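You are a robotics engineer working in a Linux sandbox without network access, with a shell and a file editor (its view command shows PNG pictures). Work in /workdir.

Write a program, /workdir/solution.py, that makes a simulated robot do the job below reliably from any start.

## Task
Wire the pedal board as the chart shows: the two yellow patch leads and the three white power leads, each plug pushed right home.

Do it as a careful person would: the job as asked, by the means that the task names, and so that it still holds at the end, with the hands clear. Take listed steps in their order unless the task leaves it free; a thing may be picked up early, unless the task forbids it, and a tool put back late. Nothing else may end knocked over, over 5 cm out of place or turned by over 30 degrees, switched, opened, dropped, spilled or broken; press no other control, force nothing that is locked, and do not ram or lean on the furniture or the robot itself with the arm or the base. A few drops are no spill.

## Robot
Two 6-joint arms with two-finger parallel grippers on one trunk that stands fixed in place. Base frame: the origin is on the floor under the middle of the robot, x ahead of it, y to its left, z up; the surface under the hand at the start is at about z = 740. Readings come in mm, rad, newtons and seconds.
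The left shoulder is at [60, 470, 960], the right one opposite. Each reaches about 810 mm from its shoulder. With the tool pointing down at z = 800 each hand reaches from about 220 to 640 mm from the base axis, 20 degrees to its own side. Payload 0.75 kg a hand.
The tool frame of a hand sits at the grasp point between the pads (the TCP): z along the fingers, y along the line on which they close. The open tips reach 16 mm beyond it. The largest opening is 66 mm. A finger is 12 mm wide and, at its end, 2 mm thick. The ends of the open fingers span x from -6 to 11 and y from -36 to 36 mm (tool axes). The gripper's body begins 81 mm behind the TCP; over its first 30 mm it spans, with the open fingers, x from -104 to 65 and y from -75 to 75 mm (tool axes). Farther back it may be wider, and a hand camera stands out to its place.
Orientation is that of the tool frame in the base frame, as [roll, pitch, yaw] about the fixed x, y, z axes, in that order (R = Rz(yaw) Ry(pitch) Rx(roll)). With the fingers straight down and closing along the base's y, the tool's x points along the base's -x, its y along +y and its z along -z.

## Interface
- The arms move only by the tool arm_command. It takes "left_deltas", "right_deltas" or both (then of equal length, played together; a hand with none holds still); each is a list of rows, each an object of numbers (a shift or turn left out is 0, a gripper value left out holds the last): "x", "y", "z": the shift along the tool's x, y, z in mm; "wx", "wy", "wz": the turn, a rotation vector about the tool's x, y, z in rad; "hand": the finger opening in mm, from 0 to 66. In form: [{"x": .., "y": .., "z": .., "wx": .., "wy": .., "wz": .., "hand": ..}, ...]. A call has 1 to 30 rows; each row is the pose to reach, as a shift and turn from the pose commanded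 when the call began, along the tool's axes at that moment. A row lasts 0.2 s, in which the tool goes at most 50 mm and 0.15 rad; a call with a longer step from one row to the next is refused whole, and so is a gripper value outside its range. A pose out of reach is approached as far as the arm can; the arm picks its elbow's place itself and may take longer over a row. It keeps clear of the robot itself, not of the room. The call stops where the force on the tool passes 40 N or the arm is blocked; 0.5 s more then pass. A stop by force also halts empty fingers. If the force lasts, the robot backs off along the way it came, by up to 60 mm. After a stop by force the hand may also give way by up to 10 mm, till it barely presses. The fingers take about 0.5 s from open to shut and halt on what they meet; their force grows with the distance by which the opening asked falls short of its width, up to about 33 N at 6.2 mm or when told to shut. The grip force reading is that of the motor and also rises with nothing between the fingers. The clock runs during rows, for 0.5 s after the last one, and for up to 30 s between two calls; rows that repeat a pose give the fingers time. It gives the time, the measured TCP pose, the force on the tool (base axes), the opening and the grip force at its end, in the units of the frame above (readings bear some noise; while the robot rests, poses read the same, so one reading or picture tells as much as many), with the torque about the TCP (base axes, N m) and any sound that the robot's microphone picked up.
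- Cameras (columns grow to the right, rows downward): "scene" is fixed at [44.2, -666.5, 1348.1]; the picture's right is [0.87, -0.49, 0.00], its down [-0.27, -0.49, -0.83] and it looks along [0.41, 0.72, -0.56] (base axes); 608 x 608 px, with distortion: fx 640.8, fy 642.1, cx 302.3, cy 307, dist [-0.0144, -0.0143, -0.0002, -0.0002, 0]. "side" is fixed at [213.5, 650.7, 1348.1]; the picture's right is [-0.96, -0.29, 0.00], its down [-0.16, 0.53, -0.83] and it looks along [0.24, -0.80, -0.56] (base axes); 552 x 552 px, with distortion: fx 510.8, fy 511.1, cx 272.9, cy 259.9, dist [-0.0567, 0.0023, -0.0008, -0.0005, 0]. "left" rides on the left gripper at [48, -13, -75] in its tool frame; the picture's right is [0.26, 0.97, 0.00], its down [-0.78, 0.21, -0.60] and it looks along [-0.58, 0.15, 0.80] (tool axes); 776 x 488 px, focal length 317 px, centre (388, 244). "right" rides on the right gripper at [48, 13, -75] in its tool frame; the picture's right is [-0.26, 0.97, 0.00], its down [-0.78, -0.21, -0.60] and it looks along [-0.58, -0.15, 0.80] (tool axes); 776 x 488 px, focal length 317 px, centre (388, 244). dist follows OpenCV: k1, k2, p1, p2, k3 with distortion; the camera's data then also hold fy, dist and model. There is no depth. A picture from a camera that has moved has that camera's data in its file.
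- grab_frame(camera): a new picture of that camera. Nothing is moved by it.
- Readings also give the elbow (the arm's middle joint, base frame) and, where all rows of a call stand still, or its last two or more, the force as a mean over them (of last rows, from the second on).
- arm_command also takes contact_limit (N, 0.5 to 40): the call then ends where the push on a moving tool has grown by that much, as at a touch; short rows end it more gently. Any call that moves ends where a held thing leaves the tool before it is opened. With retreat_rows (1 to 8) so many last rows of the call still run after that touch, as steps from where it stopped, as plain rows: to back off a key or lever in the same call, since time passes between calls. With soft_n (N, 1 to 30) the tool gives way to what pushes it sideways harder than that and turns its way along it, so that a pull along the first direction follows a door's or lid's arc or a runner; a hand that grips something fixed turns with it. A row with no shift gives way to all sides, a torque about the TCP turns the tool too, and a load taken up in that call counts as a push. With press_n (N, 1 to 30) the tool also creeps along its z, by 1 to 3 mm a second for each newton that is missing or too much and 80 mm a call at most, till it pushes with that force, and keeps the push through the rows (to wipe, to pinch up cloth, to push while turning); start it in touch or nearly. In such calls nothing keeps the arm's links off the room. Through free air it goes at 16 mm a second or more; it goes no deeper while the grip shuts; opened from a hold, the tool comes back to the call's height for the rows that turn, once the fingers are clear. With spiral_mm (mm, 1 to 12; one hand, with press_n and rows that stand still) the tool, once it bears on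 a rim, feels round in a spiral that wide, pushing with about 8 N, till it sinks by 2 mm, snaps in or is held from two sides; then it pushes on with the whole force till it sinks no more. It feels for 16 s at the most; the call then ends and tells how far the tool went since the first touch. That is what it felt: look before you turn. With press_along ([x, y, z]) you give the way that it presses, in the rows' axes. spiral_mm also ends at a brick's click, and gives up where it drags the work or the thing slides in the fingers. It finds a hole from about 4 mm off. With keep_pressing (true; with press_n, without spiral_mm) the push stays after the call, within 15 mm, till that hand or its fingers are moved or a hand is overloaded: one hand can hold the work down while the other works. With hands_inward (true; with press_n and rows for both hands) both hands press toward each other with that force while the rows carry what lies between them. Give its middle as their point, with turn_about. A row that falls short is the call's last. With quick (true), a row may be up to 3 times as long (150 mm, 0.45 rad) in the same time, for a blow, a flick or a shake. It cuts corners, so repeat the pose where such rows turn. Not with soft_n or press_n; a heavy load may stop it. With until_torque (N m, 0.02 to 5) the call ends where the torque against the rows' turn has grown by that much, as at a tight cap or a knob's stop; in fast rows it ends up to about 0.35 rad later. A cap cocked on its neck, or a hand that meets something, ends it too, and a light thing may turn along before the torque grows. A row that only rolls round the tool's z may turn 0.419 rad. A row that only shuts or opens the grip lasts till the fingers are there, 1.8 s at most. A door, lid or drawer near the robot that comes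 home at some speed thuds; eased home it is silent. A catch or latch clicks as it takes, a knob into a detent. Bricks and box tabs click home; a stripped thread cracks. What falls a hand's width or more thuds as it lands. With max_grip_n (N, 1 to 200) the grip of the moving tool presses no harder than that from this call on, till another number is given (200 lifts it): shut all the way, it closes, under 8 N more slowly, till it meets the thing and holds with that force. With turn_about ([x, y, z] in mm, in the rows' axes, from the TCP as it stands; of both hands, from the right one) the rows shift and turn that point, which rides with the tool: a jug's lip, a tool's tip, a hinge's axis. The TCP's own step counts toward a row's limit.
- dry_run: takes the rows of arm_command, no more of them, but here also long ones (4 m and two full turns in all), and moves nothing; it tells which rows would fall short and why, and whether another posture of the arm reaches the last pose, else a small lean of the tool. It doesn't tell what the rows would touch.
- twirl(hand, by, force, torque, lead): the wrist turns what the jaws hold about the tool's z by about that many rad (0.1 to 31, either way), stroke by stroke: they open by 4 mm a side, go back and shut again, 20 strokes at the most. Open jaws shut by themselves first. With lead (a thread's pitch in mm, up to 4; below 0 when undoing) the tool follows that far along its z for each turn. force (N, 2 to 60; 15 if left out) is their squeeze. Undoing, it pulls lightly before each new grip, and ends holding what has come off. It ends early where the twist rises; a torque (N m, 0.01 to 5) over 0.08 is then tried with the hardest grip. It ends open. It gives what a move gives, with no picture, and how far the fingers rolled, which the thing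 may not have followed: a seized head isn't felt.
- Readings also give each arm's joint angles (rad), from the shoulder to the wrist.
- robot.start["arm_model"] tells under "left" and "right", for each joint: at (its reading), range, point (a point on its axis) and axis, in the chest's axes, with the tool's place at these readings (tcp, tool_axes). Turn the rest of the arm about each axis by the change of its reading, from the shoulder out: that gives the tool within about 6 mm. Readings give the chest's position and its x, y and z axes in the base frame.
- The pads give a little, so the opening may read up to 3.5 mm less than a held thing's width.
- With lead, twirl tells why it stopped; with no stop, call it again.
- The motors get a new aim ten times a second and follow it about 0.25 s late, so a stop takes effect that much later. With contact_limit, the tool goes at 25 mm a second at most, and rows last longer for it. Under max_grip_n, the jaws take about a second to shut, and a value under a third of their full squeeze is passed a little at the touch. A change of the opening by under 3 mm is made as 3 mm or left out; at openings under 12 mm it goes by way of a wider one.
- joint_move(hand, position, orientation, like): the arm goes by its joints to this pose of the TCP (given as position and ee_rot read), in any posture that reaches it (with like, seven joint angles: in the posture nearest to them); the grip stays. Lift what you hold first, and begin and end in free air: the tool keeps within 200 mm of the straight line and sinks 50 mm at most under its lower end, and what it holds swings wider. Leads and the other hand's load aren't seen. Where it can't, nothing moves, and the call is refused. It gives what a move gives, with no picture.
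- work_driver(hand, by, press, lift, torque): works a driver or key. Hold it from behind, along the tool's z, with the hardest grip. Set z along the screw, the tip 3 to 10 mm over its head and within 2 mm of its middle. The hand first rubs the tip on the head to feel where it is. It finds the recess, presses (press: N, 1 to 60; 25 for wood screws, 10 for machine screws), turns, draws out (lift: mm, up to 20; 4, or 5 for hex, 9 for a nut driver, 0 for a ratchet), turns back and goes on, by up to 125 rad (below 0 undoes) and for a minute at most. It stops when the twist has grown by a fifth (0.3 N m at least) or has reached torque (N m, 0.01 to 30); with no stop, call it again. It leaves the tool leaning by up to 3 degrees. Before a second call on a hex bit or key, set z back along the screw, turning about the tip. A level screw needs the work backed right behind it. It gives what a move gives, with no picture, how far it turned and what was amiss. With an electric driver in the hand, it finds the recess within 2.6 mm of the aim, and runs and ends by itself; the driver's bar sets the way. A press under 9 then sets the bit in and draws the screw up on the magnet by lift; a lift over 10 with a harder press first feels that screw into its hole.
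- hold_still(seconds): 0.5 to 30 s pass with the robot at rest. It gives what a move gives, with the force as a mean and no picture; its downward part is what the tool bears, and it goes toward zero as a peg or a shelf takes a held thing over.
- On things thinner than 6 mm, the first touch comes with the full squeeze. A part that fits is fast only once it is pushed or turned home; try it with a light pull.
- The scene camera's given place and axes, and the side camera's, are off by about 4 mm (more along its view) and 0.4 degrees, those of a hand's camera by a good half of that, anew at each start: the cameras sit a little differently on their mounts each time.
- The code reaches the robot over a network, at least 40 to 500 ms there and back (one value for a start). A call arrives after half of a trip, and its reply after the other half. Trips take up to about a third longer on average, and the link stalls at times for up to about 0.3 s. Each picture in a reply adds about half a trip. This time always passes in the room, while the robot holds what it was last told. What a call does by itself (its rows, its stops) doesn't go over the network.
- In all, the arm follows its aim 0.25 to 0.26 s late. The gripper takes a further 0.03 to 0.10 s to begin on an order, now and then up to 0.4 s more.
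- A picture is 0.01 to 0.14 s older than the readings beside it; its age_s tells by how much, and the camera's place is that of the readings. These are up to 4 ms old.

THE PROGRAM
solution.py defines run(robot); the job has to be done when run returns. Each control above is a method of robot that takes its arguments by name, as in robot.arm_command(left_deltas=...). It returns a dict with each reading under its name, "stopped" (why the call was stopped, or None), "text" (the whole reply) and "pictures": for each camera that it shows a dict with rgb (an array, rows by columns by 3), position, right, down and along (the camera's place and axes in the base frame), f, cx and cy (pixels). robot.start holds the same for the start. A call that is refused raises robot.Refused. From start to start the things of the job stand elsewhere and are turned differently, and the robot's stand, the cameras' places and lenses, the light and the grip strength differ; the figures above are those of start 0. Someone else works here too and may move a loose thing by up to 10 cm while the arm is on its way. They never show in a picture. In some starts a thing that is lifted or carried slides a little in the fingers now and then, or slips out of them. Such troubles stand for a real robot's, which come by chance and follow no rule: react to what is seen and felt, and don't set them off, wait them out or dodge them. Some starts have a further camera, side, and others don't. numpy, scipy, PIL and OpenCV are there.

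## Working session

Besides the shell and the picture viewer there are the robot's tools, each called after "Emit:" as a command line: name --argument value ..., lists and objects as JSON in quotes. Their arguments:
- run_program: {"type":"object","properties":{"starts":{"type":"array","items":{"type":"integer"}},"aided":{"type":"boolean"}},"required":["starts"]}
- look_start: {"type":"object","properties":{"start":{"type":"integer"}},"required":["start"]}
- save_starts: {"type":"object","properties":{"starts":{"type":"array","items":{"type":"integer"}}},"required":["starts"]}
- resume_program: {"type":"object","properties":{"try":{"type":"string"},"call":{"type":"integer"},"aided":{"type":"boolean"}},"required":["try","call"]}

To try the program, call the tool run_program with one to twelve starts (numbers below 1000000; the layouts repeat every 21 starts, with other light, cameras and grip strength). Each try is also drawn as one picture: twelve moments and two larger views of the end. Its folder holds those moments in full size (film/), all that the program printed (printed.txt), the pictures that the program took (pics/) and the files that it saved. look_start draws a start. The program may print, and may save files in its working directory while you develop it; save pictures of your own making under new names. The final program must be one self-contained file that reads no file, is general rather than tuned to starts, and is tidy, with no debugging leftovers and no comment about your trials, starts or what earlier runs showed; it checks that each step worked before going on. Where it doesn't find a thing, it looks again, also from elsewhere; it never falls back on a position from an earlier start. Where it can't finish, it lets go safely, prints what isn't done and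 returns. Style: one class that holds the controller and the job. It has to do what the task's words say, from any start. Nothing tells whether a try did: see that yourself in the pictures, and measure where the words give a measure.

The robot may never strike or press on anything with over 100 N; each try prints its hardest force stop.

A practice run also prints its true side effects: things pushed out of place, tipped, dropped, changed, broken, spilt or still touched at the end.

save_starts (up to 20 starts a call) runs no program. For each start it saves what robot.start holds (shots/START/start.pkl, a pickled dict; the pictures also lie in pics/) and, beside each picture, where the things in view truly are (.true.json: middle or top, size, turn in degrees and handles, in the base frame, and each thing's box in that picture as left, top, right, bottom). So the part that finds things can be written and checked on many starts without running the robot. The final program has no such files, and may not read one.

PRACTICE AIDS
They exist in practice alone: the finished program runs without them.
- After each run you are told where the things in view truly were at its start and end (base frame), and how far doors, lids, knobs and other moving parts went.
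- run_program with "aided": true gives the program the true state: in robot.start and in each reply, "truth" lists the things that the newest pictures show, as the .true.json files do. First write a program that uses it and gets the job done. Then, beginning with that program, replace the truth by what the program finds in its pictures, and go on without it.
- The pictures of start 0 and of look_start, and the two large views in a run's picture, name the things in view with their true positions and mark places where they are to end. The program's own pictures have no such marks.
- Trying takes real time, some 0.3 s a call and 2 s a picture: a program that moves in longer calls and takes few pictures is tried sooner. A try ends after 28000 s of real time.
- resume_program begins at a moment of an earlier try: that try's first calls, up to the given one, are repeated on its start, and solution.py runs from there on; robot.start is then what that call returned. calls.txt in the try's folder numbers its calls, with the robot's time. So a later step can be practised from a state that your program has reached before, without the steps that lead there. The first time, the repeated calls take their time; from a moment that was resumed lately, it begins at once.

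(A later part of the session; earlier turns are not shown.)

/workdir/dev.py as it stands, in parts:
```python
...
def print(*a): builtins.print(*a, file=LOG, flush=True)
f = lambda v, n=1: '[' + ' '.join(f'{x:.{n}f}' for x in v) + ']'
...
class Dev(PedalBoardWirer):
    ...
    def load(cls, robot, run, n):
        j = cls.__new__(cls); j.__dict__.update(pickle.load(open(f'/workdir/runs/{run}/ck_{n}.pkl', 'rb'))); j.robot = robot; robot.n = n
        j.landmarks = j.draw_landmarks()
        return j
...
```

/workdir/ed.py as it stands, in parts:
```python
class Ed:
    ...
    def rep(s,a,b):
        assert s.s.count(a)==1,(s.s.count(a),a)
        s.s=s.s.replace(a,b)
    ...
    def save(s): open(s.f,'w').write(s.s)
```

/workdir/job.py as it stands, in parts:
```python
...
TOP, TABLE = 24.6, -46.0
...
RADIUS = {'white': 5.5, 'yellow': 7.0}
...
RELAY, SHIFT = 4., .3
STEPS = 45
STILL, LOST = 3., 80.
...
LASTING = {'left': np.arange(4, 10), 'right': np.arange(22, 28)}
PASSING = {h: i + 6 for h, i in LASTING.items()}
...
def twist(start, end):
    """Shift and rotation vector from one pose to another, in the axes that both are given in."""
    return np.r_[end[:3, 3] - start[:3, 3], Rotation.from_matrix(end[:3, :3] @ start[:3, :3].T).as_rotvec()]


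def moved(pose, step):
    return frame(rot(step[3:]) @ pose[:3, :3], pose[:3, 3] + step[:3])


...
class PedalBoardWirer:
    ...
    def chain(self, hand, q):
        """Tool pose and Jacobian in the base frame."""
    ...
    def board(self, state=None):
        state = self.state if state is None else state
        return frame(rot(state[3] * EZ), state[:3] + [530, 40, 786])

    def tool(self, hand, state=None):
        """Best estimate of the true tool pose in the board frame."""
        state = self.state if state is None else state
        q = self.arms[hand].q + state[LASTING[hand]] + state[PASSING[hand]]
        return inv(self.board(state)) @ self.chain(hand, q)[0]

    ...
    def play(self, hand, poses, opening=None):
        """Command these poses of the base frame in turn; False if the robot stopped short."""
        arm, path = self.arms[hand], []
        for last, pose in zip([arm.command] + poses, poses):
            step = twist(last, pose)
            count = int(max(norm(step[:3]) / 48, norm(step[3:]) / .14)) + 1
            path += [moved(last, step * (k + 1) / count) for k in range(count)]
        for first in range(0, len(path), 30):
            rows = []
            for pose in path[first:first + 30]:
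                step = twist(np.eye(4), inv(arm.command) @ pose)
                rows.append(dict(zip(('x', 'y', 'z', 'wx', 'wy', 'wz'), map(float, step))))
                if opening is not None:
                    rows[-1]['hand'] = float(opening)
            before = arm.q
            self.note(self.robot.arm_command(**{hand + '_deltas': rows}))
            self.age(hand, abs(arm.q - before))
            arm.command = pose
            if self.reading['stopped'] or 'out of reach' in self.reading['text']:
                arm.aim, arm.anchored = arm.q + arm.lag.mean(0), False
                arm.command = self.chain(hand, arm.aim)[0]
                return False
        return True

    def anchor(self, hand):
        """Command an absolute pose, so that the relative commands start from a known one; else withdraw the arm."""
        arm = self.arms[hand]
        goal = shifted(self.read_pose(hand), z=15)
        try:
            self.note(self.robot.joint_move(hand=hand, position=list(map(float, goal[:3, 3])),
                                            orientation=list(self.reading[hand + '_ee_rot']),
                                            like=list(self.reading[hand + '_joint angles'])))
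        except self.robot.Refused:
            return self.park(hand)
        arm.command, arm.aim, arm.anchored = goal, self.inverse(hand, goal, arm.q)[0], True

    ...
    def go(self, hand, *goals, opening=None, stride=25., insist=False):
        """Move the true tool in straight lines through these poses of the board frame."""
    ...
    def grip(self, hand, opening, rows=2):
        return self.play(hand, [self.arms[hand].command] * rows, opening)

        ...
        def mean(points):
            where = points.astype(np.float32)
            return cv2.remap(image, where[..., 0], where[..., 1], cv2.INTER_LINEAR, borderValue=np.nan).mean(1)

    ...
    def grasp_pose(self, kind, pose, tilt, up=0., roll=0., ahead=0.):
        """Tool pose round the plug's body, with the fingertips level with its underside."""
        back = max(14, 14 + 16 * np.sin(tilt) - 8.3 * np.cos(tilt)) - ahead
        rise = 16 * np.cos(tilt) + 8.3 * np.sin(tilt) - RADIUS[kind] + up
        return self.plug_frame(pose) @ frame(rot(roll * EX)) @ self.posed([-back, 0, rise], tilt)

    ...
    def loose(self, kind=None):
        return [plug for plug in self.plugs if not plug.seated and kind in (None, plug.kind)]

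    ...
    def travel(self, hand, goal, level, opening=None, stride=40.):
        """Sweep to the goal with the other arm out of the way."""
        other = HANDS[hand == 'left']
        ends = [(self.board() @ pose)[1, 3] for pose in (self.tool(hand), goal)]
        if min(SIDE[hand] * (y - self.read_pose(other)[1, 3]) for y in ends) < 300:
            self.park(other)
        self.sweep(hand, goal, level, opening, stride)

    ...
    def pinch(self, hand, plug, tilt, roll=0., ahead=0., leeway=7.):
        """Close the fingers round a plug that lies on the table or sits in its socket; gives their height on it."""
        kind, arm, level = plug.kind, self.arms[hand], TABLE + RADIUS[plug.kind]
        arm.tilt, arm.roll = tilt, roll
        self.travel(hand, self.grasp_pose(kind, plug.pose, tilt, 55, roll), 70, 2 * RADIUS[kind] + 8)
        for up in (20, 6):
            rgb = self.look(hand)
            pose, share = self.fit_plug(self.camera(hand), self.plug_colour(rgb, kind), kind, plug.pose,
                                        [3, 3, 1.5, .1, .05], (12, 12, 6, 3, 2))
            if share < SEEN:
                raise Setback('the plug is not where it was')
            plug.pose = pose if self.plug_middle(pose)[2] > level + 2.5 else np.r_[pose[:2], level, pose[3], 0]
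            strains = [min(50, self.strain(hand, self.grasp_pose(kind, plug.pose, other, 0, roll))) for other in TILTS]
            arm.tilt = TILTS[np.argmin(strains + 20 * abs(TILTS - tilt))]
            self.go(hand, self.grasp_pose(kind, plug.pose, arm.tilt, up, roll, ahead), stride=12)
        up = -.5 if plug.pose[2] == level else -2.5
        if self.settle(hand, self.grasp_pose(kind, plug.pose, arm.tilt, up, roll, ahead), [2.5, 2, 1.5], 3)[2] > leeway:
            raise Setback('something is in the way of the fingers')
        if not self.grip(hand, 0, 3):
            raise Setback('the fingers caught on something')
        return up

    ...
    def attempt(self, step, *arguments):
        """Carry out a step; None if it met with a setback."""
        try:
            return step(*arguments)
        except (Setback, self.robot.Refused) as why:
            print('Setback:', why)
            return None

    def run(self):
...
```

```bash
cd /workdir && for s in 53 74; do echo == $s; grep -c SETBACK runs/026_start$s/log.txt; grep -n -A200 'SETBACK 14[24]' runs/026_start$s/log.txt | cut -c1-200 | grep -v "^[0-9]*-Setback" | head -36; done
python3 - <<'E'
import pickle, numpy as np
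np.set_printoptions(linewidth=200,suppress=True,precision=2)
for s in (53,74):
    L=pickle.load(open(f'/workdir/runs/026_start{s}/log.pkl','rb'))
    for n,name,kw,o in L:
        if 104<=n<=160 and name!='grab_frame':
            print(n,name,np.array(o['right_position']),np.array(o['right_ee_rot']),np.array(o['right_contact_force']),o['right_grip_width'],np.array(o['right_joint angles'])[[0,1,3,4,5,6]],o.get('stopped'))
    print()
E
```

```text
== 53
22
151:! SETBACK 142 ['advance', 'recover', 'release', 'go', 'go']
153:! SETBACK 144 ['advance', 'recover', 'release', 'go', 'go']
155-! SETBACK 146 ['advance', 'recover', 'release', 'go', 'go']
157-! SETBACK 148 ['advance', 'recover', 'release', 'go', 'go']
159-! SETBACK 150 ['advance', 'recover', 'release', 'go', 'go']
161-! TEXT 152 right hand out of reach, approached as far as the arm can: row 1 (row 1: joint 6 at its end (1 is at the shoulder); short by 12.0 mm and 0.017 rad)
162-! SETBACK 152 ['advance', 'recover', 'release', 'go', 'go']
164-    look 157 right m=15 tcp [-109.0 -129.2 134.1] corr [0.1 0.4 -0.1] [3 -0 -1] board [2.2 65.1 4.5] -59.2
165-     seen y[-28 -119 18]1.00/158 w[-138 -231 331]0.91/161 w[-146 -281 330]0.93/156 | gaps y-105:0.5
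166-  loose y[-28 -119 18]>-155 y[-100 137 11]>155 y[-91 102 11]>-25 w[-138 -231 331]>65 w[-146 -281 330]>-195 w[-65 238 6]>195 w[-60 190 7]>105 w[-120 51 331]>25 w[-142 4 332]>-65
167-  forecast 1.76 now 0.76
168-WIRE 157 DELAY IN -155.0 real 405
169-    look 159 right m=15 tcp [-109.3 -134.7 133.2] corr [-0.1 -0.0 -0.0] [-0 0 -0] board [2.2 65.1 4.6] -59.3
170-     fit yellow [-27.6 -119.3 -39.0] [17.7 -0.1] 1.0
171-  clutter 159 0
172- PICK 159 right tilt 40 at [-28 -119 18]
173-    look 161 right m=5 tcp [-45.1 -125.0 21.1] corr [0.3 -0.3 0.3] [-0 -0 -1] board [2.3 65.2 4.6] -59.0
174-     fit yellow [-27.1 -118.8 -39.2] [17.9 1.3] 1.0
175-    look 163 right m=0 tcp [-44.5 -126.8 -13.7] corr [0.0 0.0 0.0] [0 0 0] board [2.3 65.2 4.6] -59.0
176-     fit yellow [-27.3 -118.2 -39.2] [17.7 0.5] 1.0
177-   picked -0.1 pitch 0 tilt 40 166 [-43.0 -124.1 -28.5]  F [-4.6 -7.6 5.6] w 12.6 33.3
178-    look 169 right m=5 tcp [-65.5 -157.0 34.7] corr [-0.0 -0.3 0.2] [-1 -0 1] board [2.2 65.1 4.6] -59.2
179-     fit yellow [16.5 0.1 -10.3] [-0.2 4.3] 0.7
180-    look 171 right m=3 tcp [-54.3 -156.2 9.3] corr [-0.0 0.0 0.2] [0 -0 0] board [2.2 65.1 4.5] -59.2
181-     fit yellow [17.3 -0.1 -10.4] [0.1 5.5] 0.75
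182-      at   174 [0.8 0.4 -1.0] [-0.1 0.1] F [-3.5 -3.9 1.3] w 12.6 33.0
183-      F  4 175 [2.9 -0.5 -0.8] [-0.0 -0.1] F [-4.8 -1.8 1.2] w 12.6 33.0
184-      F  7 176 [5.4 -0.0 0.5] [0.4 0.2] F [-4.3 -0.4 0.4] w 12.6 32.8
185-      F 10 177 [11.0 -0.1 0.5] [0.5 -0.1] F [-8.3 -1.1 -0.7] w 12.6 32.8
186-      F 10 178 [16.4 -0.1 0.5] [0.3 -0.2] F [-9.8 -1.6 1.1] w 12.6 32.8
187-      F 10 179 [18.7 0.0 0.4] [0.2 -0.4] F [-15.8 -7.5 2.7] w 12.6 33.1
188-      F 10 180 [18.8 0.0 0.2] [0.0 -0.5] F [-17.1 -7.6 3.9] w 12.6 32.9
189-      F 13 181 [20.0 0.2 0.1] [-0.3 -0.3] F [-13.8 0.6 2.4] w 12.6 33.1
190-      F 16 182 [21.0 0.3 -0.2] [0.0 -0.3] F [-17.0 -1.1 3.1] w 12.6 32.8
191-      F 19 183 [25.3 0.3 0.2] [0.1 -0.2] F [-17.4 -1.4 -1.1] w 12.6 32.5
192-      F 19 184 [29.3 0.3 -0.1] [0.3 -0.2] F [-17.8 -2.2 -0.5] w 12.6 33.0
== 74
19
149:! SETBACK 142 ['advance', 'recover', 'release', 'go', 'go']
151:! SETBACK 144 ['advance', 'recover', 'release', 'go', 'go']
153-! SETBACK 146 ['advance', 'recover', 'release', 'go', 'go']
155-! SETBACK 148 ['advance', 'recover', 'release', 'go', 'go']
157-! SETBACK 150 ['advance', 'recover', 'release', 'go', 'go']
159-    look 155 right m=15 tcp [-109.3 -132.7 136.9] corr [0.1 0.2 -0.6] [1 -0 -0] board [1.7 63.9 4.6] -60.8
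160-     seen y[-28 -120 16]1.00/164 w[-148 -280 329]0.98/153 w[-140 -232 331]0.91/141 | gaps y-105:0.1
161-  loose y[-28 -120 16]>-155 y[-99 136 11]>155 y[-91 102 12]>-25 w[-120 50 330]>25 w[-143 4 333]>-65 w[-65 238 6]>195 w[-61 190 6]>105 w[-140 -232 331]>65 w[-148 -280 329]>-195
162-  forecast 1.74 now 0.74
163-WIRE 155 DELAY IN -155.0 real 414
164-    look 157 right m=12 tcp [-108.5 -135.8 134.8] corr [0.0 -0.1 0.0] [0 -0 -0] board [1.7 63.9 4.6] -60.7
165-     fit yellow [-27.9 -120.5 -39.1] [16.1 -0.1] 1.0
166-  clutter 157 0
167- PICK 157 right tilt 40 at [-28 -121 16]
168-    look 159 right m=6 tcp [-46.1 -127.5 20.7] corr [-0.0 -0.1 0.2] [-1 -1 0] board [1.8 64.0 4.5] -60.3
169-     fit yellow [-27.4 -120.3 -39.4] [16.0 1.2] 1.0
170-    look 161 right m=0 tcp [-44.0 -123.4 -7.4] corr [0.0 0.0 0.0] [0 0 0] board [1.8 64.0 4.5] -60.3
171-     fit yellow [-27.3 -120.3 -39.8] [16.2 1.3] 1.0
172-   picked -0.2 pitch 0 tilt 40 166 [-44.1 -125.6 -28.6]  F [-0.9 -0.9 10.2] w 12.8 26.5
173-    look 169 right m=5 tcp [-65.2 -157.8 29.8] corr [-0.1 -0.3 0.2] [-1 -0 0] board [1.8 63.9 4.5] -60.4
174-     fit yellow [16.8 0.1 -10.7] [-0.0 -0.4] 0.8
175-    look 171 right m=4 tcp [-58.4 -156.2 4.1] corr [0.2 -0.0 0.2] [1 0 -1] board [1.7 63.9 4.5] -60.6
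176-     fit yellow [16.7 0.1 -10.6] [-0.1 -0.4] 0.75
177-      at   176 [0.1 0.9 1.0] [-0.1 -0.1] F [0.4 -0.9 -2.3] w 12.8 25.6
178-      F  4 177 [3.2 -0.5 -0.1] [-0.1 0.1] F [-3.9 -2.6 1.8] w 12.8 26.2
179-      F  7 178 [8.1 -0.1 -0.1] [0.7 0.2] F [-3.7 2.4 1.7] w 12.8 26.0
180-      F 10 179 [14.1 -0.0 -0.0] [0.5 0.1] F [-7.2 0.2 0.7] w 12.8 26.2
181-      F 10 180 [18.6 -0.2 0.1] [0.3 0.0] F [-11.1 -3.0 2.5] w 12.8 26.0
182-      F 10 181 [19.4 0.0 -0.3] [0.0 -0.1] F [-14.1 -5.9 5.3] w 12.8 26.1
183-      F 13 182 [19.8 0.2 -0.3] [0.0 -0.1] F [-14.0 -1.7 4.8] w 12.8 25.5
184-      F 16 183 [24.0 0.2 -0.2] [0.4 -0.1] F [-13.0 1.8 2.4] w 12.8 25.7
185-      F 16 184 [27.9 0.3 -0.0] [0.4 -0.1] F [-13.4 -0.4 2.5] w 12.8 25.6
186-      F 16 SNAP 185 [30.7 0.0 -0.2] [0.3 -0.1] F [-18.6 -4.2 6.0] w 12.8 25.8
187-      F 16 SNAP 186 [30.7 0.0 -0.2] [0.0 -0.3] F [-21.4 -5.8 5.7] w 12.8 26.0
188-      F  0 SNAP 187 [30.6 -0.4 -0.4] [-0.3 -0.2] F [-6.5 -5.7 7.7] w 12.8 26.0
189- PUSH True snap True n 11 max 16 roll 0 q [0.94 0.90 1.20 -0.83 0.82 1.55] 187 [30.6 -0.4 -0.4] [-0.3 -0.2] F [-6.5 -5.7 7.7] w 12.8 26.0
105 arm_command [477.3 -18.5 812.9] [ 3.11  0.68 -2.97] [0.6 0.8 1.9] 22.0 [ 0.96  0.81  1.3  -0.79  0.65  1.33] None
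107 arm_command [478.  -17.3 788.2] [ 3.1   0.7  -2.98] [-2.6 -3.1 10.1] 21.6 [ 0.97  0.87  1.3  -0.86  0.61  1.42] None
109 arm_command [479.3 -15.2 783.6] [ 3.09  0.71 -2.98] [-7.7 -9.2 20.4] 20.9 [ 0.96  0.88  1.3  -0.9   0.59  1.46] None
110 arm_command [480.9 -12.1 781.5] [ 3.08  0.71 -2.99] [-16.8 -19.5  26.7] 20.2 [ 0.97  0.89  1.28 -0.91  0.59  1.48] None
111 arm_command [480.  -14.7 785.6] [ 3.1   0.72 -2.99] [-10.8 -12.8  10.7] 28.1 [ 0.97  0.88  1.28 -0.91  0.62  1.48] None
112 arm_command [473.3 -17.5 807.6] [ 3.09  0.72 -3.  ] [ 3.2  5.8 -2.1] 29.5 [ 0.98  0.82  1.33 -0.89  0.62  1.46] None
113 arm_command [472.9 -17.9 807.6] [ 3.09  0.72 -3.  ] [ 2.1  2.2 -2.8] 38.5 [ 0.98  0.81  1.33 -0.89  0.62  1.46] None
114 arm_command [468.4 -21.2 808.5] [ 3.07  0.72 -3.  ] [ 4.   4.6 -3.6] 38.5 [ 0.98  0.79  1.38 -0.91  0.59  1.49] None
115 arm_command [467.9 -22.5 808.5] [ 3.07  0.71 -3.  ] [ 3.5  4.6 -2.1] 47.5 [ 0.98  0.79  1.39 -0.91  0.59  1.49] None
116 arm_command [463.5 -25.1 808.4] [ 3.05  0.71 -3.01] [ 3.   5.4 -2.8] 47.5 [ 0.98  0.77  1.43 -0.94  0.56  1.53] None
117 arm_command [462.7 -26.1 808.1] [ 3.06  0.71 -3.  ] [ 4.7  5.7 -2.2] 56.5 [ 0.98  0.77  1.43 -0.94  0.56  1.53] None
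118 arm_command [458.8 -30.4 807.1] [ 3.04  0.72 -3.02] [ 2.7  4.8 -4. ] 56.5 [ 0.98  0.75  1.47 -0.97  0.54  1.58] None
119 arm_command [458.7 -30.5 807.3] [ 3.04  0.72 -3.02] [ 3.1  4.  -3.3] 65.5 [ 0.98  0.75  1.48 -0.97  0.54  1.58] None
120 arm_command [454.2 -33.6 808.3] [ 3.02  0.72 -3.02] [ 2.5  4.2 -3.5] 65.5 [ 0.98  0.73  1.51 -1.    0.51  1.62] None
121 arm_command [454.2 -33.7 808.5] [ 3.02  0.72 -3.02] [ 3.5  3.8 -3.3] 65.5 [ 0.98  0.73  1.51 -1.    0.51  1.62] None
122 arm_command [450.6 -37.2 807.6] [ 3.    0.72 -3.03] [ 2.8  4.  -3. ] 65.5 [ 0.98  0.71  1.55 -1.05  0.49  1.68] None
123 arm_command [450.6 -37.4 807.8] [ 3.    0.72 -3.03] [ 2.   3.7 -3.5] 65.5 [ 0.98  0.71  1.55 -1.05  0.49  1.68] None
124 arm_command [446.4 -40.1 810.7] [ 2.98  0.72 -3.04] [ 3.1  4.4 -3.5] 65.5 [ 0.98  0.69  1.59 -1.09  0.47  1.72] None
125 arm_command [446.3 -40.3 810.9] [ 2.98  0.72 -3.04] [ 2.   3.3 -3.3] 65.5 [ 0.98  0.69  1.59 -1.09  0.47  1.72] None
126 arm_command [442.4 -44.3 810.7] [ 2.96  0.73 -3.05] [ 3.2  4.4 -2.8] 65.5 [ 0.98  0.67  1.63 -1.14  0.45  1.78] None
127 arm_command [442.4 -44.4 810.9] [ 2.96  0.73 -3.05] [ 2.2  2.8 -2.6] 65.5 [ 0.98  0.67  1.63 -1.14  0.45  1.78] None
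128 arm_command [438.4 -46.5 809.1] [ 2.95  0.73 -3.05] [ 2.5  3.5 -3.1] 65.5 [ 0.98  0.66  1.66 -1.19  0.42  1.84] None
129 arm_command [438.4 -46.6 809.3] [ 2.95  0.73 -3.05] [ 2.9  3.2 -3.9] 65.5 [ 0.98  0.66  1.66 -1.19  0.42  1.84] None
130 arm_command [434.8 -48.4 811.9] [ 2.93  0.73 -3.05] [ 3.7  3.6 -3.6] 65.5 [ 0.98  0.64  1.69 -1.25  0.4   1.89] None
131 arm_command [434.7 -48.6 812.1] [ 2.93  0.73 -3.05] [ 1.9  3.8 -2.8] 65.5 [ 0.98  0.64  1.7  -1.25  0.4   1.89] None
132 arm_command [430.3 -51.2 810.8] [ 2.91  0.73 -3.06] [ 2.5  2.9 -3. ] 65.5 [ 0.98  0.63  1.72 -1.31  0.38  1.96] None
133 arm_command [430.3 -51.3 811. ] [ 2.91  0.73 -3.06] [ 1.9  3.4 -2.9] 65.5 [ 0.98  0.63  1.73 -1.31  0.38  1.96] None
134 arm_command [426.6 -53.2 811.7] [ 2.89  0.73 -3.06] [ 2.6  3.3 -3.8] 65.5 [ 0.98  0.62  1.75 -1.37  0.37  2.02] None
135 arm_command [427.  -53.  812.5] [ 2.88  0.74 -3.07] [ 2.5  3.5 -2.1] 65.5 [ 0.98  0.62  1.76 -1.38  0.37  2.04] None
136 arm_command [423.5 -55.9 811.4] [ 2.85  0.74 -3.09] [ 2.9  5.4 -4.3] 65.5 [ 0.98  0.61  1.79 -1.47  0.35  2.15] None
137 arm_command [423.4 -56.  811.6] [ 2.85  0.74 -3.09] [ 2.   4.1 -3.4] 65.5 [ 0.98  0.61  1.79 -1.47  0.35  2.15] None
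138 arm_command [420.4 -58.4 811.5] [ 2.83  0.74 -3.11] [ 3.7  4.1 -3.1] 65.5 [ 0.98  0.59  1.81 -1.57  0.35  2.25] None
139 arm_command [420.3 -58.5 811.6] [ 2.83  0.74 -3.11] [ 2.3  3.6 -3.4] 65.5 [ 0.98  0.59  1.82 -1.57  0.35  2.25] None
140 arm_command [416.6 -60.1 811.3] [ 2.8   0.75 -3.12] [ 2.7  3.1 -2.7] 65.5 [ 0.98  0.59  1.85 -1.69  0.35  2.38] None
141 arm_command [416.5 -60.2 811.4] [ 2.8   0.75 -3.12] [ 2.5  3.5 -3.7] 65.5 [ 0.98  0.59  1.85 -1.69  0.34  2.38] None
142 arm_command [413.5 -62.7 811.3] [ 2.77  0.76 -3.14] [ 2.7  3.8 -4.6] 65.5 [ 0.98  0.58  1.88 -1.81  0.35  2.51] None
143 arm_command [413.4 -62.8 811.4] [ 2.77  0.76 -3.14] [ 2.4  3.6 -3.9] 65.5 [ 0.98  0.58  1.88 -1.81  0.35  2.51] None
144 arm_command [409.2 -64.2 811.2] [2.74 0.76 3.12] [ 3.2  3.4 -3.5] 65.5 [ 0.98  0.57  1.91 -1.92  0.34  2.64] None
145 arm_command [409.1 -64.4 811.3] [2.74 0.76 3.12] [ 1.4  2.2 -3.4] 65.5 [ 0.98  0.57  1.91 -1.92  0.34  2.64] None
146 arm_command [405.8 -66.8 811.5] [2.7  0.76 3.1 ] [ 3.2  2.4 -3.2] 65.5 [ 0.98  0.56  1.94 -2.04  0.35  2.77] None
147 arm_command [405.7 -66.9 811.6] [2.7  0.76 3.1 ] [ 2.7  3.  -3.3] 65.5 [ 0.98  0.56  1.94 -2.04  0.35  2.77] None
148 arm_command [400.8 -69.1 811.7] [2.67 0.76 3.08] [ 2.5  3.5 -4.1] 65.5 [ 0.98  0.55  1.97 -2.16  0.36  2.91] None
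149 arm_command [400.7 -69.2 811.8] [2.67 0.76 3.08] [ 2.5  2.6 -3.8] 65.5 [ 0.98  0.55  1.97 -2.16  0.36  2.91] None
150 arm_command [396.  -71.8 812.2] [2.64 0.76 3.07] [ 2.6  4.  -3.1] 65.5 [ 0.98  0.54  2.   -2.26  0.37  3.01] None
151 arm_command [395.8 -71.9 812.3] [2.64 0.76 3.07] [ 1.4  2.7 -3.6] 65.5 [ 0.98  0.54  2.   -2.26  0.37  3.01] None
152 arm_command [395.6 -71.8 813.1] [2.62 0.77 3.06] [1.1 0.3 0.7] 65.5 [ 0.98  0.54  2.01 -2.31  0.39  3.06] None
153 arm_command [395.4 -71.9 812.8] [2.62 0.77 3.06] [0.7 1.  0. ] 65.5 [ 0.98  0.54  2.01 -2.31  0.39  3.06] None
154 arm_command [393.1 -73.3 841.9] [2.63 0.76 3.07] [ 2.1  3.7 -2.9] 65.5 [ 0.98  0.45  2.02 -2.13  0.33  2.87] None
155 joint_move [391.  -76.8 841. ] [2.67 0.74 3.1 ] [ 1.1  2.4 -2.8] 65.5 [ 0.98  0.44  2.02 -2.03  0.32  2.76] None
156 arm_command [411.1 -18.8 920.9] [-3.12 -0.02  3.04] [-6.1 -7.1 -1.4] 65.5 [0.91 0.95 0.5  0.01 1.72 1.01] None
158 arm_command [410.4 -24.4 920. ] [-3.12 -0.02  3.04] [ 3.7  4.2 -0.4] 65.5 [0.9  0.91 0.58 0.01 1.68 1.  ] None
160 arm_command [474.5 -20.9 806. ] [ 3.13  0.67 -2.94] [-0.2  0.9  1.9] 22.3 [ 0.96  0.82  1.31 -0.78  0.63  1.31] None

105 arm_command [413.6 -26.2 924.5] [-3.13 -0.01  3.04] [2.8 3.5 1.2] 65.9 [0.9  0.89 0.6  0.01 1.66 1.  ] None
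107 arm_command [474.1 -19.3 809.9] [ 3.12  0.68 -3.02] [0.4 0.4 1.1] 22.4 [ 0.98  0.83  1.28 -0.8   0.69  1.38] None
109 arm_command [475.8 -18.6 783.5] [ 3.11  0.69 -3.02] [-3.4 -3.3  8.6] 21.8 [ 0.98  0.88  1.28 -0.87  0.65  1.47] None
111 arm_command [477.9 -15.  778.5] [ 3.1   0.7  -3.02] [-12.5 -13.   18.6] 20.5 [ 0.98  0.9   1.27 -0.89  0.63  1.49] None
112 arm_command [478.5 -14.9 776.6] [ 3.08  0.71 -3.03] [-12.8 -14.   24.6] 20.5 [ 0.98  0.9   1.28 -0.91  0.62  1.52] None
113 arm_command [478.3 -14.7 775.2] [ 3.08  0.71 -3.03] [-11.6 -13.9  24.8] 20.5 [ 0.98  0.9   1.28 -0.91  0.61  1.52] None
114 arm_command [478.6 -13.8 774.6] [ 3.08  0.71 -3.04] [-12.9 -15.5  23.9] 20.5 [ 0.98  0.91  1.27 -0.92  0.62  1.52] None
115 arm_command [478.5 -16.2 778.1] [ 3.08  0.71 -3.06] [-7.8 -7.3  9.1] 27.5 [ 0.98  0.9   1.28 -0.92  0.63  1.54] None
116 arm_command [475.7 -21.4 809.9] [ 3.07  0.71 -3.05] [ 3.   3.  -2.6] 29.8 [ 0.98  0.81  1.33 -0.88  0.65  1.49] None
117 arm_command [474.9 -21.3 809.7] [ 3.07  0.71 -3.06] [ 3.   4.  -3.1] 38.7 [ 0.98  0.81  1.33 -0.87  0.65  1.49] None
118 arm_command [471.1 -25.  811.9] [ 3.06  0.71 -3.05] [ 2.7  5.9 -2.6] 38.7 [ 0.98  0.79  1.37 -0.9   0.62  1.51] None
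119 arm_command [470.2 -25.7 811.7] [ 3.07  0.71 -3.05] [ 2.2  4.  -3.3] 47.7 [ 0.98  0.79  1.37 -0.89  0.63  1.51] None
120 arm_command [466.5 -29.5 812.5] [ 3.05  0.71 -3.06] [ 2.6  5.  -2.7] 47.7 [ 0.98  0.76  1.42 -0.93  0.6   1.55] None
121 arm_command [466.2 -30.  812.3] [ 3.05  0.71 -3.05] [ 3.1  4.7 -3.3] 56.6 [ 0.98  0.76  1.42 -0.92  0.6   1.54] None
122 arm_command [462.2 -32.9 812.8] [ 3.04  0.72 -3.04] [ 2.8  3.7 -3.6] 56.6 [ 0.98  0.74  1.46 -0.96  0.57  1.58] None
123 arm_command [461.  -34.2 811.5] [ 3.05  0.71 -3.03] [ 1.2  1.  -3.2] 65.6 [ 0.98  0.74  1.46 -0.95  0.57  1.56] None
124 arm_command [457.6 -37.6 812.8] [ 3.05  0.72 -3.03] [ 2.8  4.1 -2.1] 65.6 [ 0.98  0.72  1.5  -0.99  0.55  1.6 ] None
125 arm_command [457.5 -37.7 813. ] [ 3.05  0.72 -3.03] [ 2.5  4.7 -4.1] 65.6 [ 0.98  0.72  1.5  -0.99  0.55  1.6 ] None
126 arm_command [454.  -40.6 813.8] [ 3.04  0.73 -3.02] [ 2.6  4.5 -3.6] 65.6 [ 0.98  0.7   1.54 -1.03  0.52  1.64] None
127 arm_command [453.9 -40.7 813.9] [ 3.04  0.73 -3.02] [ 2.7  4.3 -3.1] 65.6 [ 0.98  0.7   1.54 -1.03  0.52  1.64] None
128 arm_command [451.2 -42.9 811.3] [ 3.03  0.73 -3.01] [ 2.5  4.7 -3.3] 65.6 [ 0.98  0.7   1.57 -1.07  0.5   1.67] None
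129 arm_command [451.2 -42.9 811.6] [ 3.03  0.73 -3.01] [ 1.5  3.3 -2.5] 65.6 [ 0.98  0.7   1.57 -1.07  0.5   1.67] None
130 arm_command [448.7 -44.5 813. ] [ 3.02  0.74 -3.  ] [ 2.5  3.1 -2.7] 65.6 [ 0.98  0.68  1.6  -1.11  0.48  1.71] None
131 arm_command [448.7 -44.6 813.2] [ 3.02  0.74 -3.  ] [ 1.6  3.3 -3.2] 65.6 [ 0.98  0.68  1.6  -1.11  0.48  1.71] None
132 arm_command [446.  -46.6 813.5] [ 3.01  0.75 -3.01] [ 3.4  3.7 -4.1] 65.6 [ 0.98  0.67  1.63 -1.16  0.47  1.76] None
133 arm_command [445.9 -46.7 813.7] [ 3.01  0.75 -3.01] [ 3.3  3.4 -2.9] 65.6 [ 0.98  0.67  1.63 -1.16  0.47  1.76] None
134 arm_command [442.7 -49.9 813.1] [ 3.    0.76 -3.  ] [ 2.7  3.8 -2.7] 65.6 [ 0.98  0.66  1.66 -1.22  0.45  1.82] None
135 arm_command [442.6 -50.  813.3] [ 3.    0.76 -3.  ] [ 2.2  3.  -3.3] 65.6 [ 0.98  0.66  1.66 -1.22  0.45  1.82] None
136 arm_command [439.3 -53.2 814.3] [ 2.98  0.76 -3.01] [ 2.9  3.4 -4.9] 65.6 [ 0.98  0.64  1.7  -1.29  0.43  1.89] None
137 arm_command [439.2 -53.3 814.4] [ 2.98  0.76 -3.01] [ 1.   3.6 -2.4] 65.6 [ 0.98  0.64  1.7  -1.29  0.43  1.89] None
138 arm_command [436.7 -55.2 814.2] [ 2.96  0.78 -3.01] [ 1.5  4.5 -2.3] 65.6 [ 0.98  0.63  1.73 -1.37  0.42  1.97] None
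139 arm_command [436.6 -55.3 814.3] [ 2.96  0.78 -3.01] [ 1.6  4.9 -3.5] 65.6 [ 0.98  0.63  1.73 -1.37  0.42  1.97] None
140 arm_command [433.9 -57.4 814.7] [ 2.96  0.78 -3.  ] [ 3.3  3.3 -2.3] 65.6 [ 0.97  0.62  1.75 -1.44  0.4   2.03] None
141 arm_command [434.2 -57.9 814.8] [ 2.96  0.78 -3.  ] [ 2.9  4.1 -2.1] 65.6 [ 0.97  0.62  1.76 -1.44  0.4   2.03] None
142 arm_command [431.5 -60.2 814.6] [ 2.94  0.79 -3.  ] [ 2.9  3.3 -3.1] 65.6 [ 0.97  0.61  1.78 -1.53  0.39  2.12] None
143 arm_command [431.4 -60.3 814.7] [ 2.94  0.79 -3.  ] [ 2.3  3.1 -3.3] 65.6 [ 0.97  0.61  1.78 -1.53  0.39  2.12] None
144 arm_command [428.9 -62.2 814.6] [ 2.93  0.81 -3.  ] [ 2.4  4.2 -4. ] 65.6 [ 0.97  0.6   1.81 -1.62  0.39  2.21] None
145 arm_command [428.8 -62.3 814.7] [ 2.93  0.8  -3.  ] [ 2.6  2.5 -3.5] 65.6 [ 0.97  0.6   1.81 -1.62  0.39  2.21] None
146 arm_command [425.7 -63.9 814.7] [ 2.92  0.81 -2.99] [ 1.9  3.2 -3.8] 65.6 [ 0.97  0.59  1.84 -1.71  0.38  2.29] None
147 arm_command [425.5 -63.9 814.8] [ 2.92  0.81 -3.  ] [ 1.5  2.3 -3.4] 65.6 [ 0.97  0.59  1.84 -1.71  0.38  2.29] None
148 arm_command [421.4 -63.4 815.8] [ 2.88  0.82 -3.  ] [ 2.4  3.8 -2.8] 65.6 [ 0.97  0.58  1.87 -1.82  0.37  2.4 ] None
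149 arm_command [421.3 -63.5 815.9] [ 2.88  0.82 -3.  ] [ 2.9  3.  -3.1] 65.6 [ 0.97  0.58  1.87 -1.82  0.37  2.4 ] None
150 arm_command [417.3 -63.1 814.8] [ 2.86  0.83 -3.  ] [ 1.9  3.1 -3. ] 65.6 [ 0.97  0.58  1.89 -1.95  0.36  2.53] None
151 arm_command [417.1 -63.3 815.1] [ 2.86  0.83 -3.  ] [ 2.5  3.7 -3.3] 65.6 [ 0.97  0.58  1.89 -1.95  0.36  2.53] None
152 arm_command [418.1 -56.4 823.5] [ 2.81  0.85 -3.02] [ 2.2  2.9 -2.9] 65.6 [ 0.97  0.57  1.9  -2.06  0.37  2.64] None
153 joint_move [415.2 -60.4 820.2] [ 2.85  0.83 -2.98] [ 1.7  2.2 -3.6] 65.6 [ 0.97  0.56  1.9  -1.98  0.35  2.54] None
154 arm_command [410.5 -22.4 923.4] [-3.13 -0.01  3.04] [-5.6 -7.3 -1.2] 65.6 [0.91 0.91 0.57 0.   1.68 1.01] None
156 arm_command [411.1 -25.6 921.2] [-3.12 -0.02  3.04] [7.6 9.2 1. ] 65.6 [0.9  0.9  0.6  0.01 1.67 1.  ] None
158 arm_command [473.7 -23.  805.8] [ 3.13  0.67 -2.96] [0.6 0.1 1.8] 21.4 [ 0.97  0.82  1.31 -0.79  0.65  1.34] None
160 arm_command [476.  -19.2 777.8] [ 3.11  0.68 -2.98] [-4.3 -6.   5.4] 21.1 [ 0.96  0.88  1.3  -0.87  0.6   1.43] None
```

```bash
cd /workdir && cat ed.py && python3 - <<'E'
from ed import Ed
e=Ed('job.py')
e.rep("""                arm.aim, arm.anchored = arm.q + arm.lag.mean(0), False
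                arm.command = self.chain(hand, arm.aim)[0]
                return False
        return True
""","""                self.guess_command(hand)
                return False
        return True

    def guess_command(self, hand):
        \"\"\"After a stop the commanded pose is unknown; take it to be where the arm rests.\"\"\"
        arm = self.arms[hand]
        arm.aim, arm.anchored = arm.q + arm.lag.mean(0), False
        arm.command = self.chain(hand, arm.aim)[0]
""")
e.rep("""        arm = self.arms[hand]
        error = self.state[LASTING[hand]] + self.state[PASSING[hand]]
        q = held = start = arm.q
""","""        arm = self.arms[hand]
        if not arm.anchored:
            self.guess_command(hand)
        error = self.state[LASTING[hand]] + self.state[PASSING[hand]]
        q = held = start = arm.q
""")
e.rep("""        \"\"\"Close the fingers round a plug that lies on the table or sits in its socket; gives their height on it.\"\"\"
        kind, arm, level = plug.kind, self.arms[hand], TABLE + RADIUS[plug.kind]
        arm.tilt, arm.roll = tilt, roll
        self.travel(hand, self.grasp_pose(kind, plug.pose, tilt, 55, roll), 70, 2 * RADIUS[kind] + 8)
""","""        \"\"\"Close the fingers round a plug that lies on the table or sits in its socket; gives their height on it.

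        They come down from straight above or, to reach under a seated plug, along their own length.\"\"\"
        kind, arm, level = plug.kind, self.arms[hand], TABLE + RADIUS[plug.kind]
        arm.tilt, arm.roll = tilt, roll
        under = not plug.seated and any(norm((other.pose - plug.pose)[:2] - [15, 0]) < 38
                                        for other in self.plugs if other.seated)
        slant = under * np.tan(tilt)
        self.travel(hand, self.grasp_pose(kind, plug.pose, tilt, 55, roll, -55 * slant), 70, 2 * RADIUS[kind] + 8)
""")
e.rep("""            self.go(hand, self.grasp_pose(kind, plug.pose, arm.tilt, up, roll, ahead), stride=12)
""","""            self.go(hand, self.grasp_pose(kind, plug.pose, arm.tilt, up, roll, ahead - up * slant), stride=12)
""")
e.save()
E
grep -n "under" job.py
```

```text
class Ed:
    def __init__(s,f='job.py'): s.f=f; s.s=open(f).read()
    def rep(s,a,b):
        assert s.s.count(a)==1,(s.s.count(a),a)
        s.s=s.s.replace(a,b)
    def between(s,a,b,new):
        assert s.s.count(a)==1,(s.s.count(a),a)
        i=s.s.index(a); j=s.s.index(b,i+1) if b else len(s.s); s.s=s.s[:i]+new+s.s[j:]
    def save(s): open(s.f,'w').write(s.s)
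453:        """Take a picture and let the board in it correct the estimate; under so many landmarks, search for it."""
640:        """Tool pose round the plug's body, with the fingertips level with its underside."""
1020:        They come down from straight above or, to reach under a seated plug, along their own length."""
1023:        under = not plug.seated and any(norm((other.pose - plug.pose)[:2] - [15, 0]) < 38
1025:        slant = under * np.tan(tilt)
1053:        """Draw a plug along the table, out from under or beside the leads that lie at these points."""
```

```bash
cd /workdir && python3 - <<'E'
from ed import Ed
e=Ed('job.py')
e.rep("""        under = not plug.seated and any(norm((other.pose - plug.pose)[:2] - [15, 0]) < 38
                                        for other in self.plugs if other.seated)
        slant = under * np.tan(tilt)
""","""        beside = any(abs(other.pose[1] - plug.pose[1]) < 35 for other in self.plugs if other.seated)
        slant = np.tan(tilt) if beside and not plug.seated and plug.pose[0] > -60 else 0
""")
e.rep("STEPS = 45","STEPS = 55")
e.save()
E
ls runs/026_start53/ck_* | head -20; cat > exp.py <<'E'
def experiment(robot):
    j = Dev.load(robot, '026_start53', 102)
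    for k in range(1):
        j.attempt(j.advance)
    j.attempt(j.recover)
E
cat job.py dev.py exp.py > solution.py; head -3 runs/026_start53/calls.txt; ls runs | tail -3
```

```text
runs/026_start53/ck_102.pkl
runs/026_start53/ck_157.pkl
runs/026_start53/ck_191.pkl
runs/026_start53/ck_220.pkl
runs/026_start53/ck_250.pkl
runs/026_start53/ck_285.pkl
runs/026_start53/ck_29.pkl
runs/026_start53/ck_315.pkl
runs/026_start53/ck_354.pkl
runs/026_start53/ck_382.pkl
runs/026_start53/ck_411.pkl
runs/026_start53/ck_438.pkl
runs/026_start53/ck_50.pkl
runs/026_start53/ck_67.pkl
1 1.1 s joint_move
2 2.3 s joint_move
3 2.7 s grab_frame
026_start76
026_start80
026_start81
```

Emit:
resume_program --try "026_start53" --call 102

```text
start 53: the program ran to its end; ended at 299 s after 33 calls; force stops 0; side effects: none; picture: runs/027_start53/film.png
truly, at the start (base frame, mm): yellow patch lead middle [322.0, 215.0, 745.0]; yellow patch plug middle [429.0, 247.0, 747.0], turned 97.0 degrees; yellow patch plug middle [435.0, 212.0, 747.0], turned 98.0 degrees; yellow patch lead middle [259.0, -16.0, 744.0]; yellow patch plug middle [351.0, 52.0, 747.0], turned 115.0 degrees; yellow patch plug middle [370.0, 7.0, 747.0], turned 111.0 degrees; white power lead middle [349.0, 317.0, 742.0]; white power plug middle [458.0, 346.0, 745.0], turned 92.0 degrees; white power plug middle [460.0, 298.0, 745.0], turned 92.0 degrees; white power lead middle [291.0, 208.0, 743.0]; white power plug middle [396.0, 170.0, 746.0], turned 59.0 degrees; white power plug middle [370.0, 126.0, 745.0], turned 59.0 degrees; white power lead middle [293.0, -56.0, 742.0]; white power plug middle [406.0, -46.0, 745.0], turned 84.0 degrees; white power plug middle [400.0, -94.0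, 745.0], turned 82.0 degrees; pedal board middle [580.0, 103.0, 782.0], turned -93.0 degrees
truly, at the end (base frame, mm): yellow patch lead middle [322.0, 215.0, 745.0]; yellow patch plug middle [429.0, 247.0, 747.0], turned 97.0 degrees; yellow patch plug middle [435.0, 212.0, 747.0], turned 98.0 degrees; yellow patch lead middle [409.0, -8.0, 763.0]; yellow patch plug middle [516.0, 1.0, 786.0], turned 87.0 degrees; yellow patch plug middle [513.0, -49.0, 786.0], turned 87.0 degrees; white power lead middle [349.0, 317.0, 742.0]; white power plug middle [458.0, 346.0, 745.0], turned 92.0 degrees; white power plug middle [460.0, 298.0, 745.0], turned 92.0 degrees; white power lead middle [291.0, 208.0, 743.0]; white power plug middle [396.0, 170.0, 746.0], turned 59.0 degrees; white power plug middle [370.0, 126.0, 745.0], turned 59.0 degrees; white power lead middle [262.0, -78.0, 742.0]; white power plug middle [361.0, -111.0, 746.0], turned 59.0 degrees; white power plug middle [351.0, -160.0, 746.0], turned 57.0 degrees; pedal board middle [580.0, 103.0, 782.0], turned -93.0 degrees
truly, parts that move: brown flat box left front ear turns from 90 (shut) to 0 (open) degrees: -0 at the start, -0 to -0 on the way, -0 at the end
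```

```bash
cd /workdir && cut -c1-160 runs/027_start53/log.txt | head -24
```

```text
  loose y[-28 -118 17]>-155 y[-100 137 11]>155 y[-91 102 11]>-25 w[-138 -231 332]>65 w[-146 -281 331]>-195 w[-65 238 6]>195 w[-60 190 7]>105 w[-120 51 331]>25 w
  forecast 1.78 now 0.78
WIRE 102 DELAY IN -155.0 real 4
    look 104 right m=15 tcp [-107.7 -135.1 141.1] corr [0.0 0.1 -0.0] [0 -0 -0] board [2.1 65.1 3.7] -60.0
     fit yellow [-27.9 -118.2 -39.0] [16.6 -0.1] 1.0
  clutter 104 0
 PICK 104 right tilt 40 at [-28 -118 17]
    look 106 right m=3 tcp [-87.4 -136.5 27.7] corr [1.7 -0.2 0.4] [-0 -1 -5] board [1.7 64.6 4.0] -61.1
     fit yellow [-28.2 -118.1 -39.1] [17.0 0.8] 1.0
    look 108 right m=0 tcp [-62.3 -129.1 -8.3] corr [0.0 0.0 0.0] [0 0 0] board [1.7 64.6 4.0] -61.1
     fit yellow [-28.7 -118.6 -39.2] [16.6 0.1] 0.98
   picked -0.1 pitch 0 tilt 40 113 [-47.9 -121.6 -28.5]  F [-1.3 2.4 3.0] w 12.6 33.2
    look 116 right m=6 tcp [-59.5 -159.1 37.3] corr [1.1 -0.3 0.0] [0 -0 -2] board [1.7 64.6 4.2] -61.2
     fit yellow [20.2 0.0 -8.1] [0.1 6.0] 0.66
    look 118 right m=3 tcp [-55.9 -155.6 10.2] corr [-0.2 0.6 0.1] [1 -0 1] board [1.7 64.5 4.4] -61.4
     fit yellow [20.4 -0.0 -8.2] [0.0 6.3] 0.7
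      at   121 [0.3 -0.6 -0.2] [-0.3 0.2] F [-2.5 -5.2 0.4] w 12.6 32.9
      F  4 122 [3.0 -1.3 0.1] [-0.1 0.0] F [-5.5 -1.7 1.7] w 12.6 32.9
      F  7 123 [6.0 -0.2 0.5] [0.7 -0.2] F [-5.1 0.5 -1.0] w 12.6 33.2
      F 10 124 [12.1 0.1 0.5] [0.7 0.2] F [-9.4 -0.8 -0.9] w 12.6 32.9
      F 10 125 [18.1 -0.1 0.6] [0.5 0.1] F [-10.2 -2.4 -0.2] w 12.6 33.0
      F 10 126 [18.8 -0.1 0.3] [0.1 -0.2] F [-15.7 -7.5 2.0] w 12.6 32.7
      F 13 127 [19.2 0.1 0.1] [-0.2 -0.5] F [-19.1 -6.1 3.0] w 12.6 33.0
      F 16 128 [20.0 0.3 0.3] [-0.2 -0.4] F [-21.8 -5.6 2.3] w 12.6 33.1
```

```bash
cd /workdir && cat > exp.py <<'E'
class Faulty(Dev):
    def plan_faults(self):
        self.rng = np.random.default_rng(int(abs(self.robot.start['left_position'][0] * 1e3 + self.robot.start['right_position'][1] * 7e3)))
        self.count = 0
        self.faults = {1: self.rng.choice(['board', 'lead', 'lead'])}
        for k in self.rng.choice(np.arange(2, 11), 3, replace=False):
            self.faults[int(k)] = self.rng.choice(['mid', 'mid', 'near', 'lead', 'slide', 'slide'])
        self.due = None
        print('faults', self.faults)
    def wire(self, plug, stage):
        self.count += 1; self.due = self.faults.get(self.count)
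        return super().wire(plug, stage)
    def pinch(self, hand, plug, tilt, roll=0., ahead=0., leeway=7.):
        if self.due == 'lead' and not plug.partner.seated:
            self.due = None
            for _ in range(50):
                a = self.rng.uniform(0, 6.28); d = self.rng.uniform(50, 100) * np.array([np.cos(a), np.sin(a)])
                if -190 < plug.pose[0] + d[0] < -45 and abs(plug.pose[1] + d[1]) < 280: break
            others = [p for p in self.loose() if p is not plug and p is not plug.partner]
            for p in (plug, plug.partner): p.pose = p.pose + np.r_[d, 0, 0, 0]
            print('! FAULT lead', self.robot.n, f(d))
        if self.due == 'board':
            self.due = None; before = self.board()
            d = np.array([self.rng.uniform(-60, 15), self.rng.uniform(-80, 80), 0, self.rng.uniform(-.08, .08)])
            self.state[:4] += d; change = inv(self.board()) @ before
            for p in self.loose(): p.pose = np.r_[(change @ np.r_[p.pose[:3], 1])[:3], p.pose[3] + np.arcsin(change[1, 0]), 0]
            print('! FAULT board', self.robot.n, f(d, 2))
        if self.due == 'slide':
            self.due = None; ahead += self.rng.choice([-7, -5, 5, 8]); print('! FAULT slide', self.robot.n, ahead)
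        return super().pinch(hand, plug, tilt, roll, ahead, leeway)
    def drop(self, hand):
        print('! FAULT drop', self.due, self.robot.n, f(self.tool(hand)[:3, 3])); self.due = None
        self.grip(hand, 30, 4); self.grip(hand, 0, 4)
    def sweep(self, hand, goal, level, opening=None, stride=45.):
        if self.due == 'mid' and self.arms[hand].plug is not None:
            here = self.tool(hand); t = self.rng.uniform(.1, .9)
            mid = moved(here, twist(here, goal) * t); mid[2, 3] = self.rng.uniform(10, 45)
            super().sweep(hand, mid, level, opening, stride); self.drop(hand)
        super().sweep(hand, goal, level, opening, stride)
    def settle(self, hand, goal, tolerance, tries):
        if self.due == 'near' and self.arms[hand].plug is not None: self.drop(hand)
        return super().settle(hand, goal, tolerance, tries)
    def save(self, name): pass if False else None
E
python3 - <<'E'
s=open('/workdir/exp.py').read().replace("    def save(self, name): pass if False else None\n","")
s+="""def experiment(robot):
    j = Faulty(robot); j.plan_faults(); j.run()
"""
open('/workdir/exp.py','w').write(s)
E
cat job.py dev.py exp.py > solution.py; python3 -c "import ast;ast.parse(open('solution.py').read())"; cp job.py old/job_v8.py
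```

```text
(no output)
```

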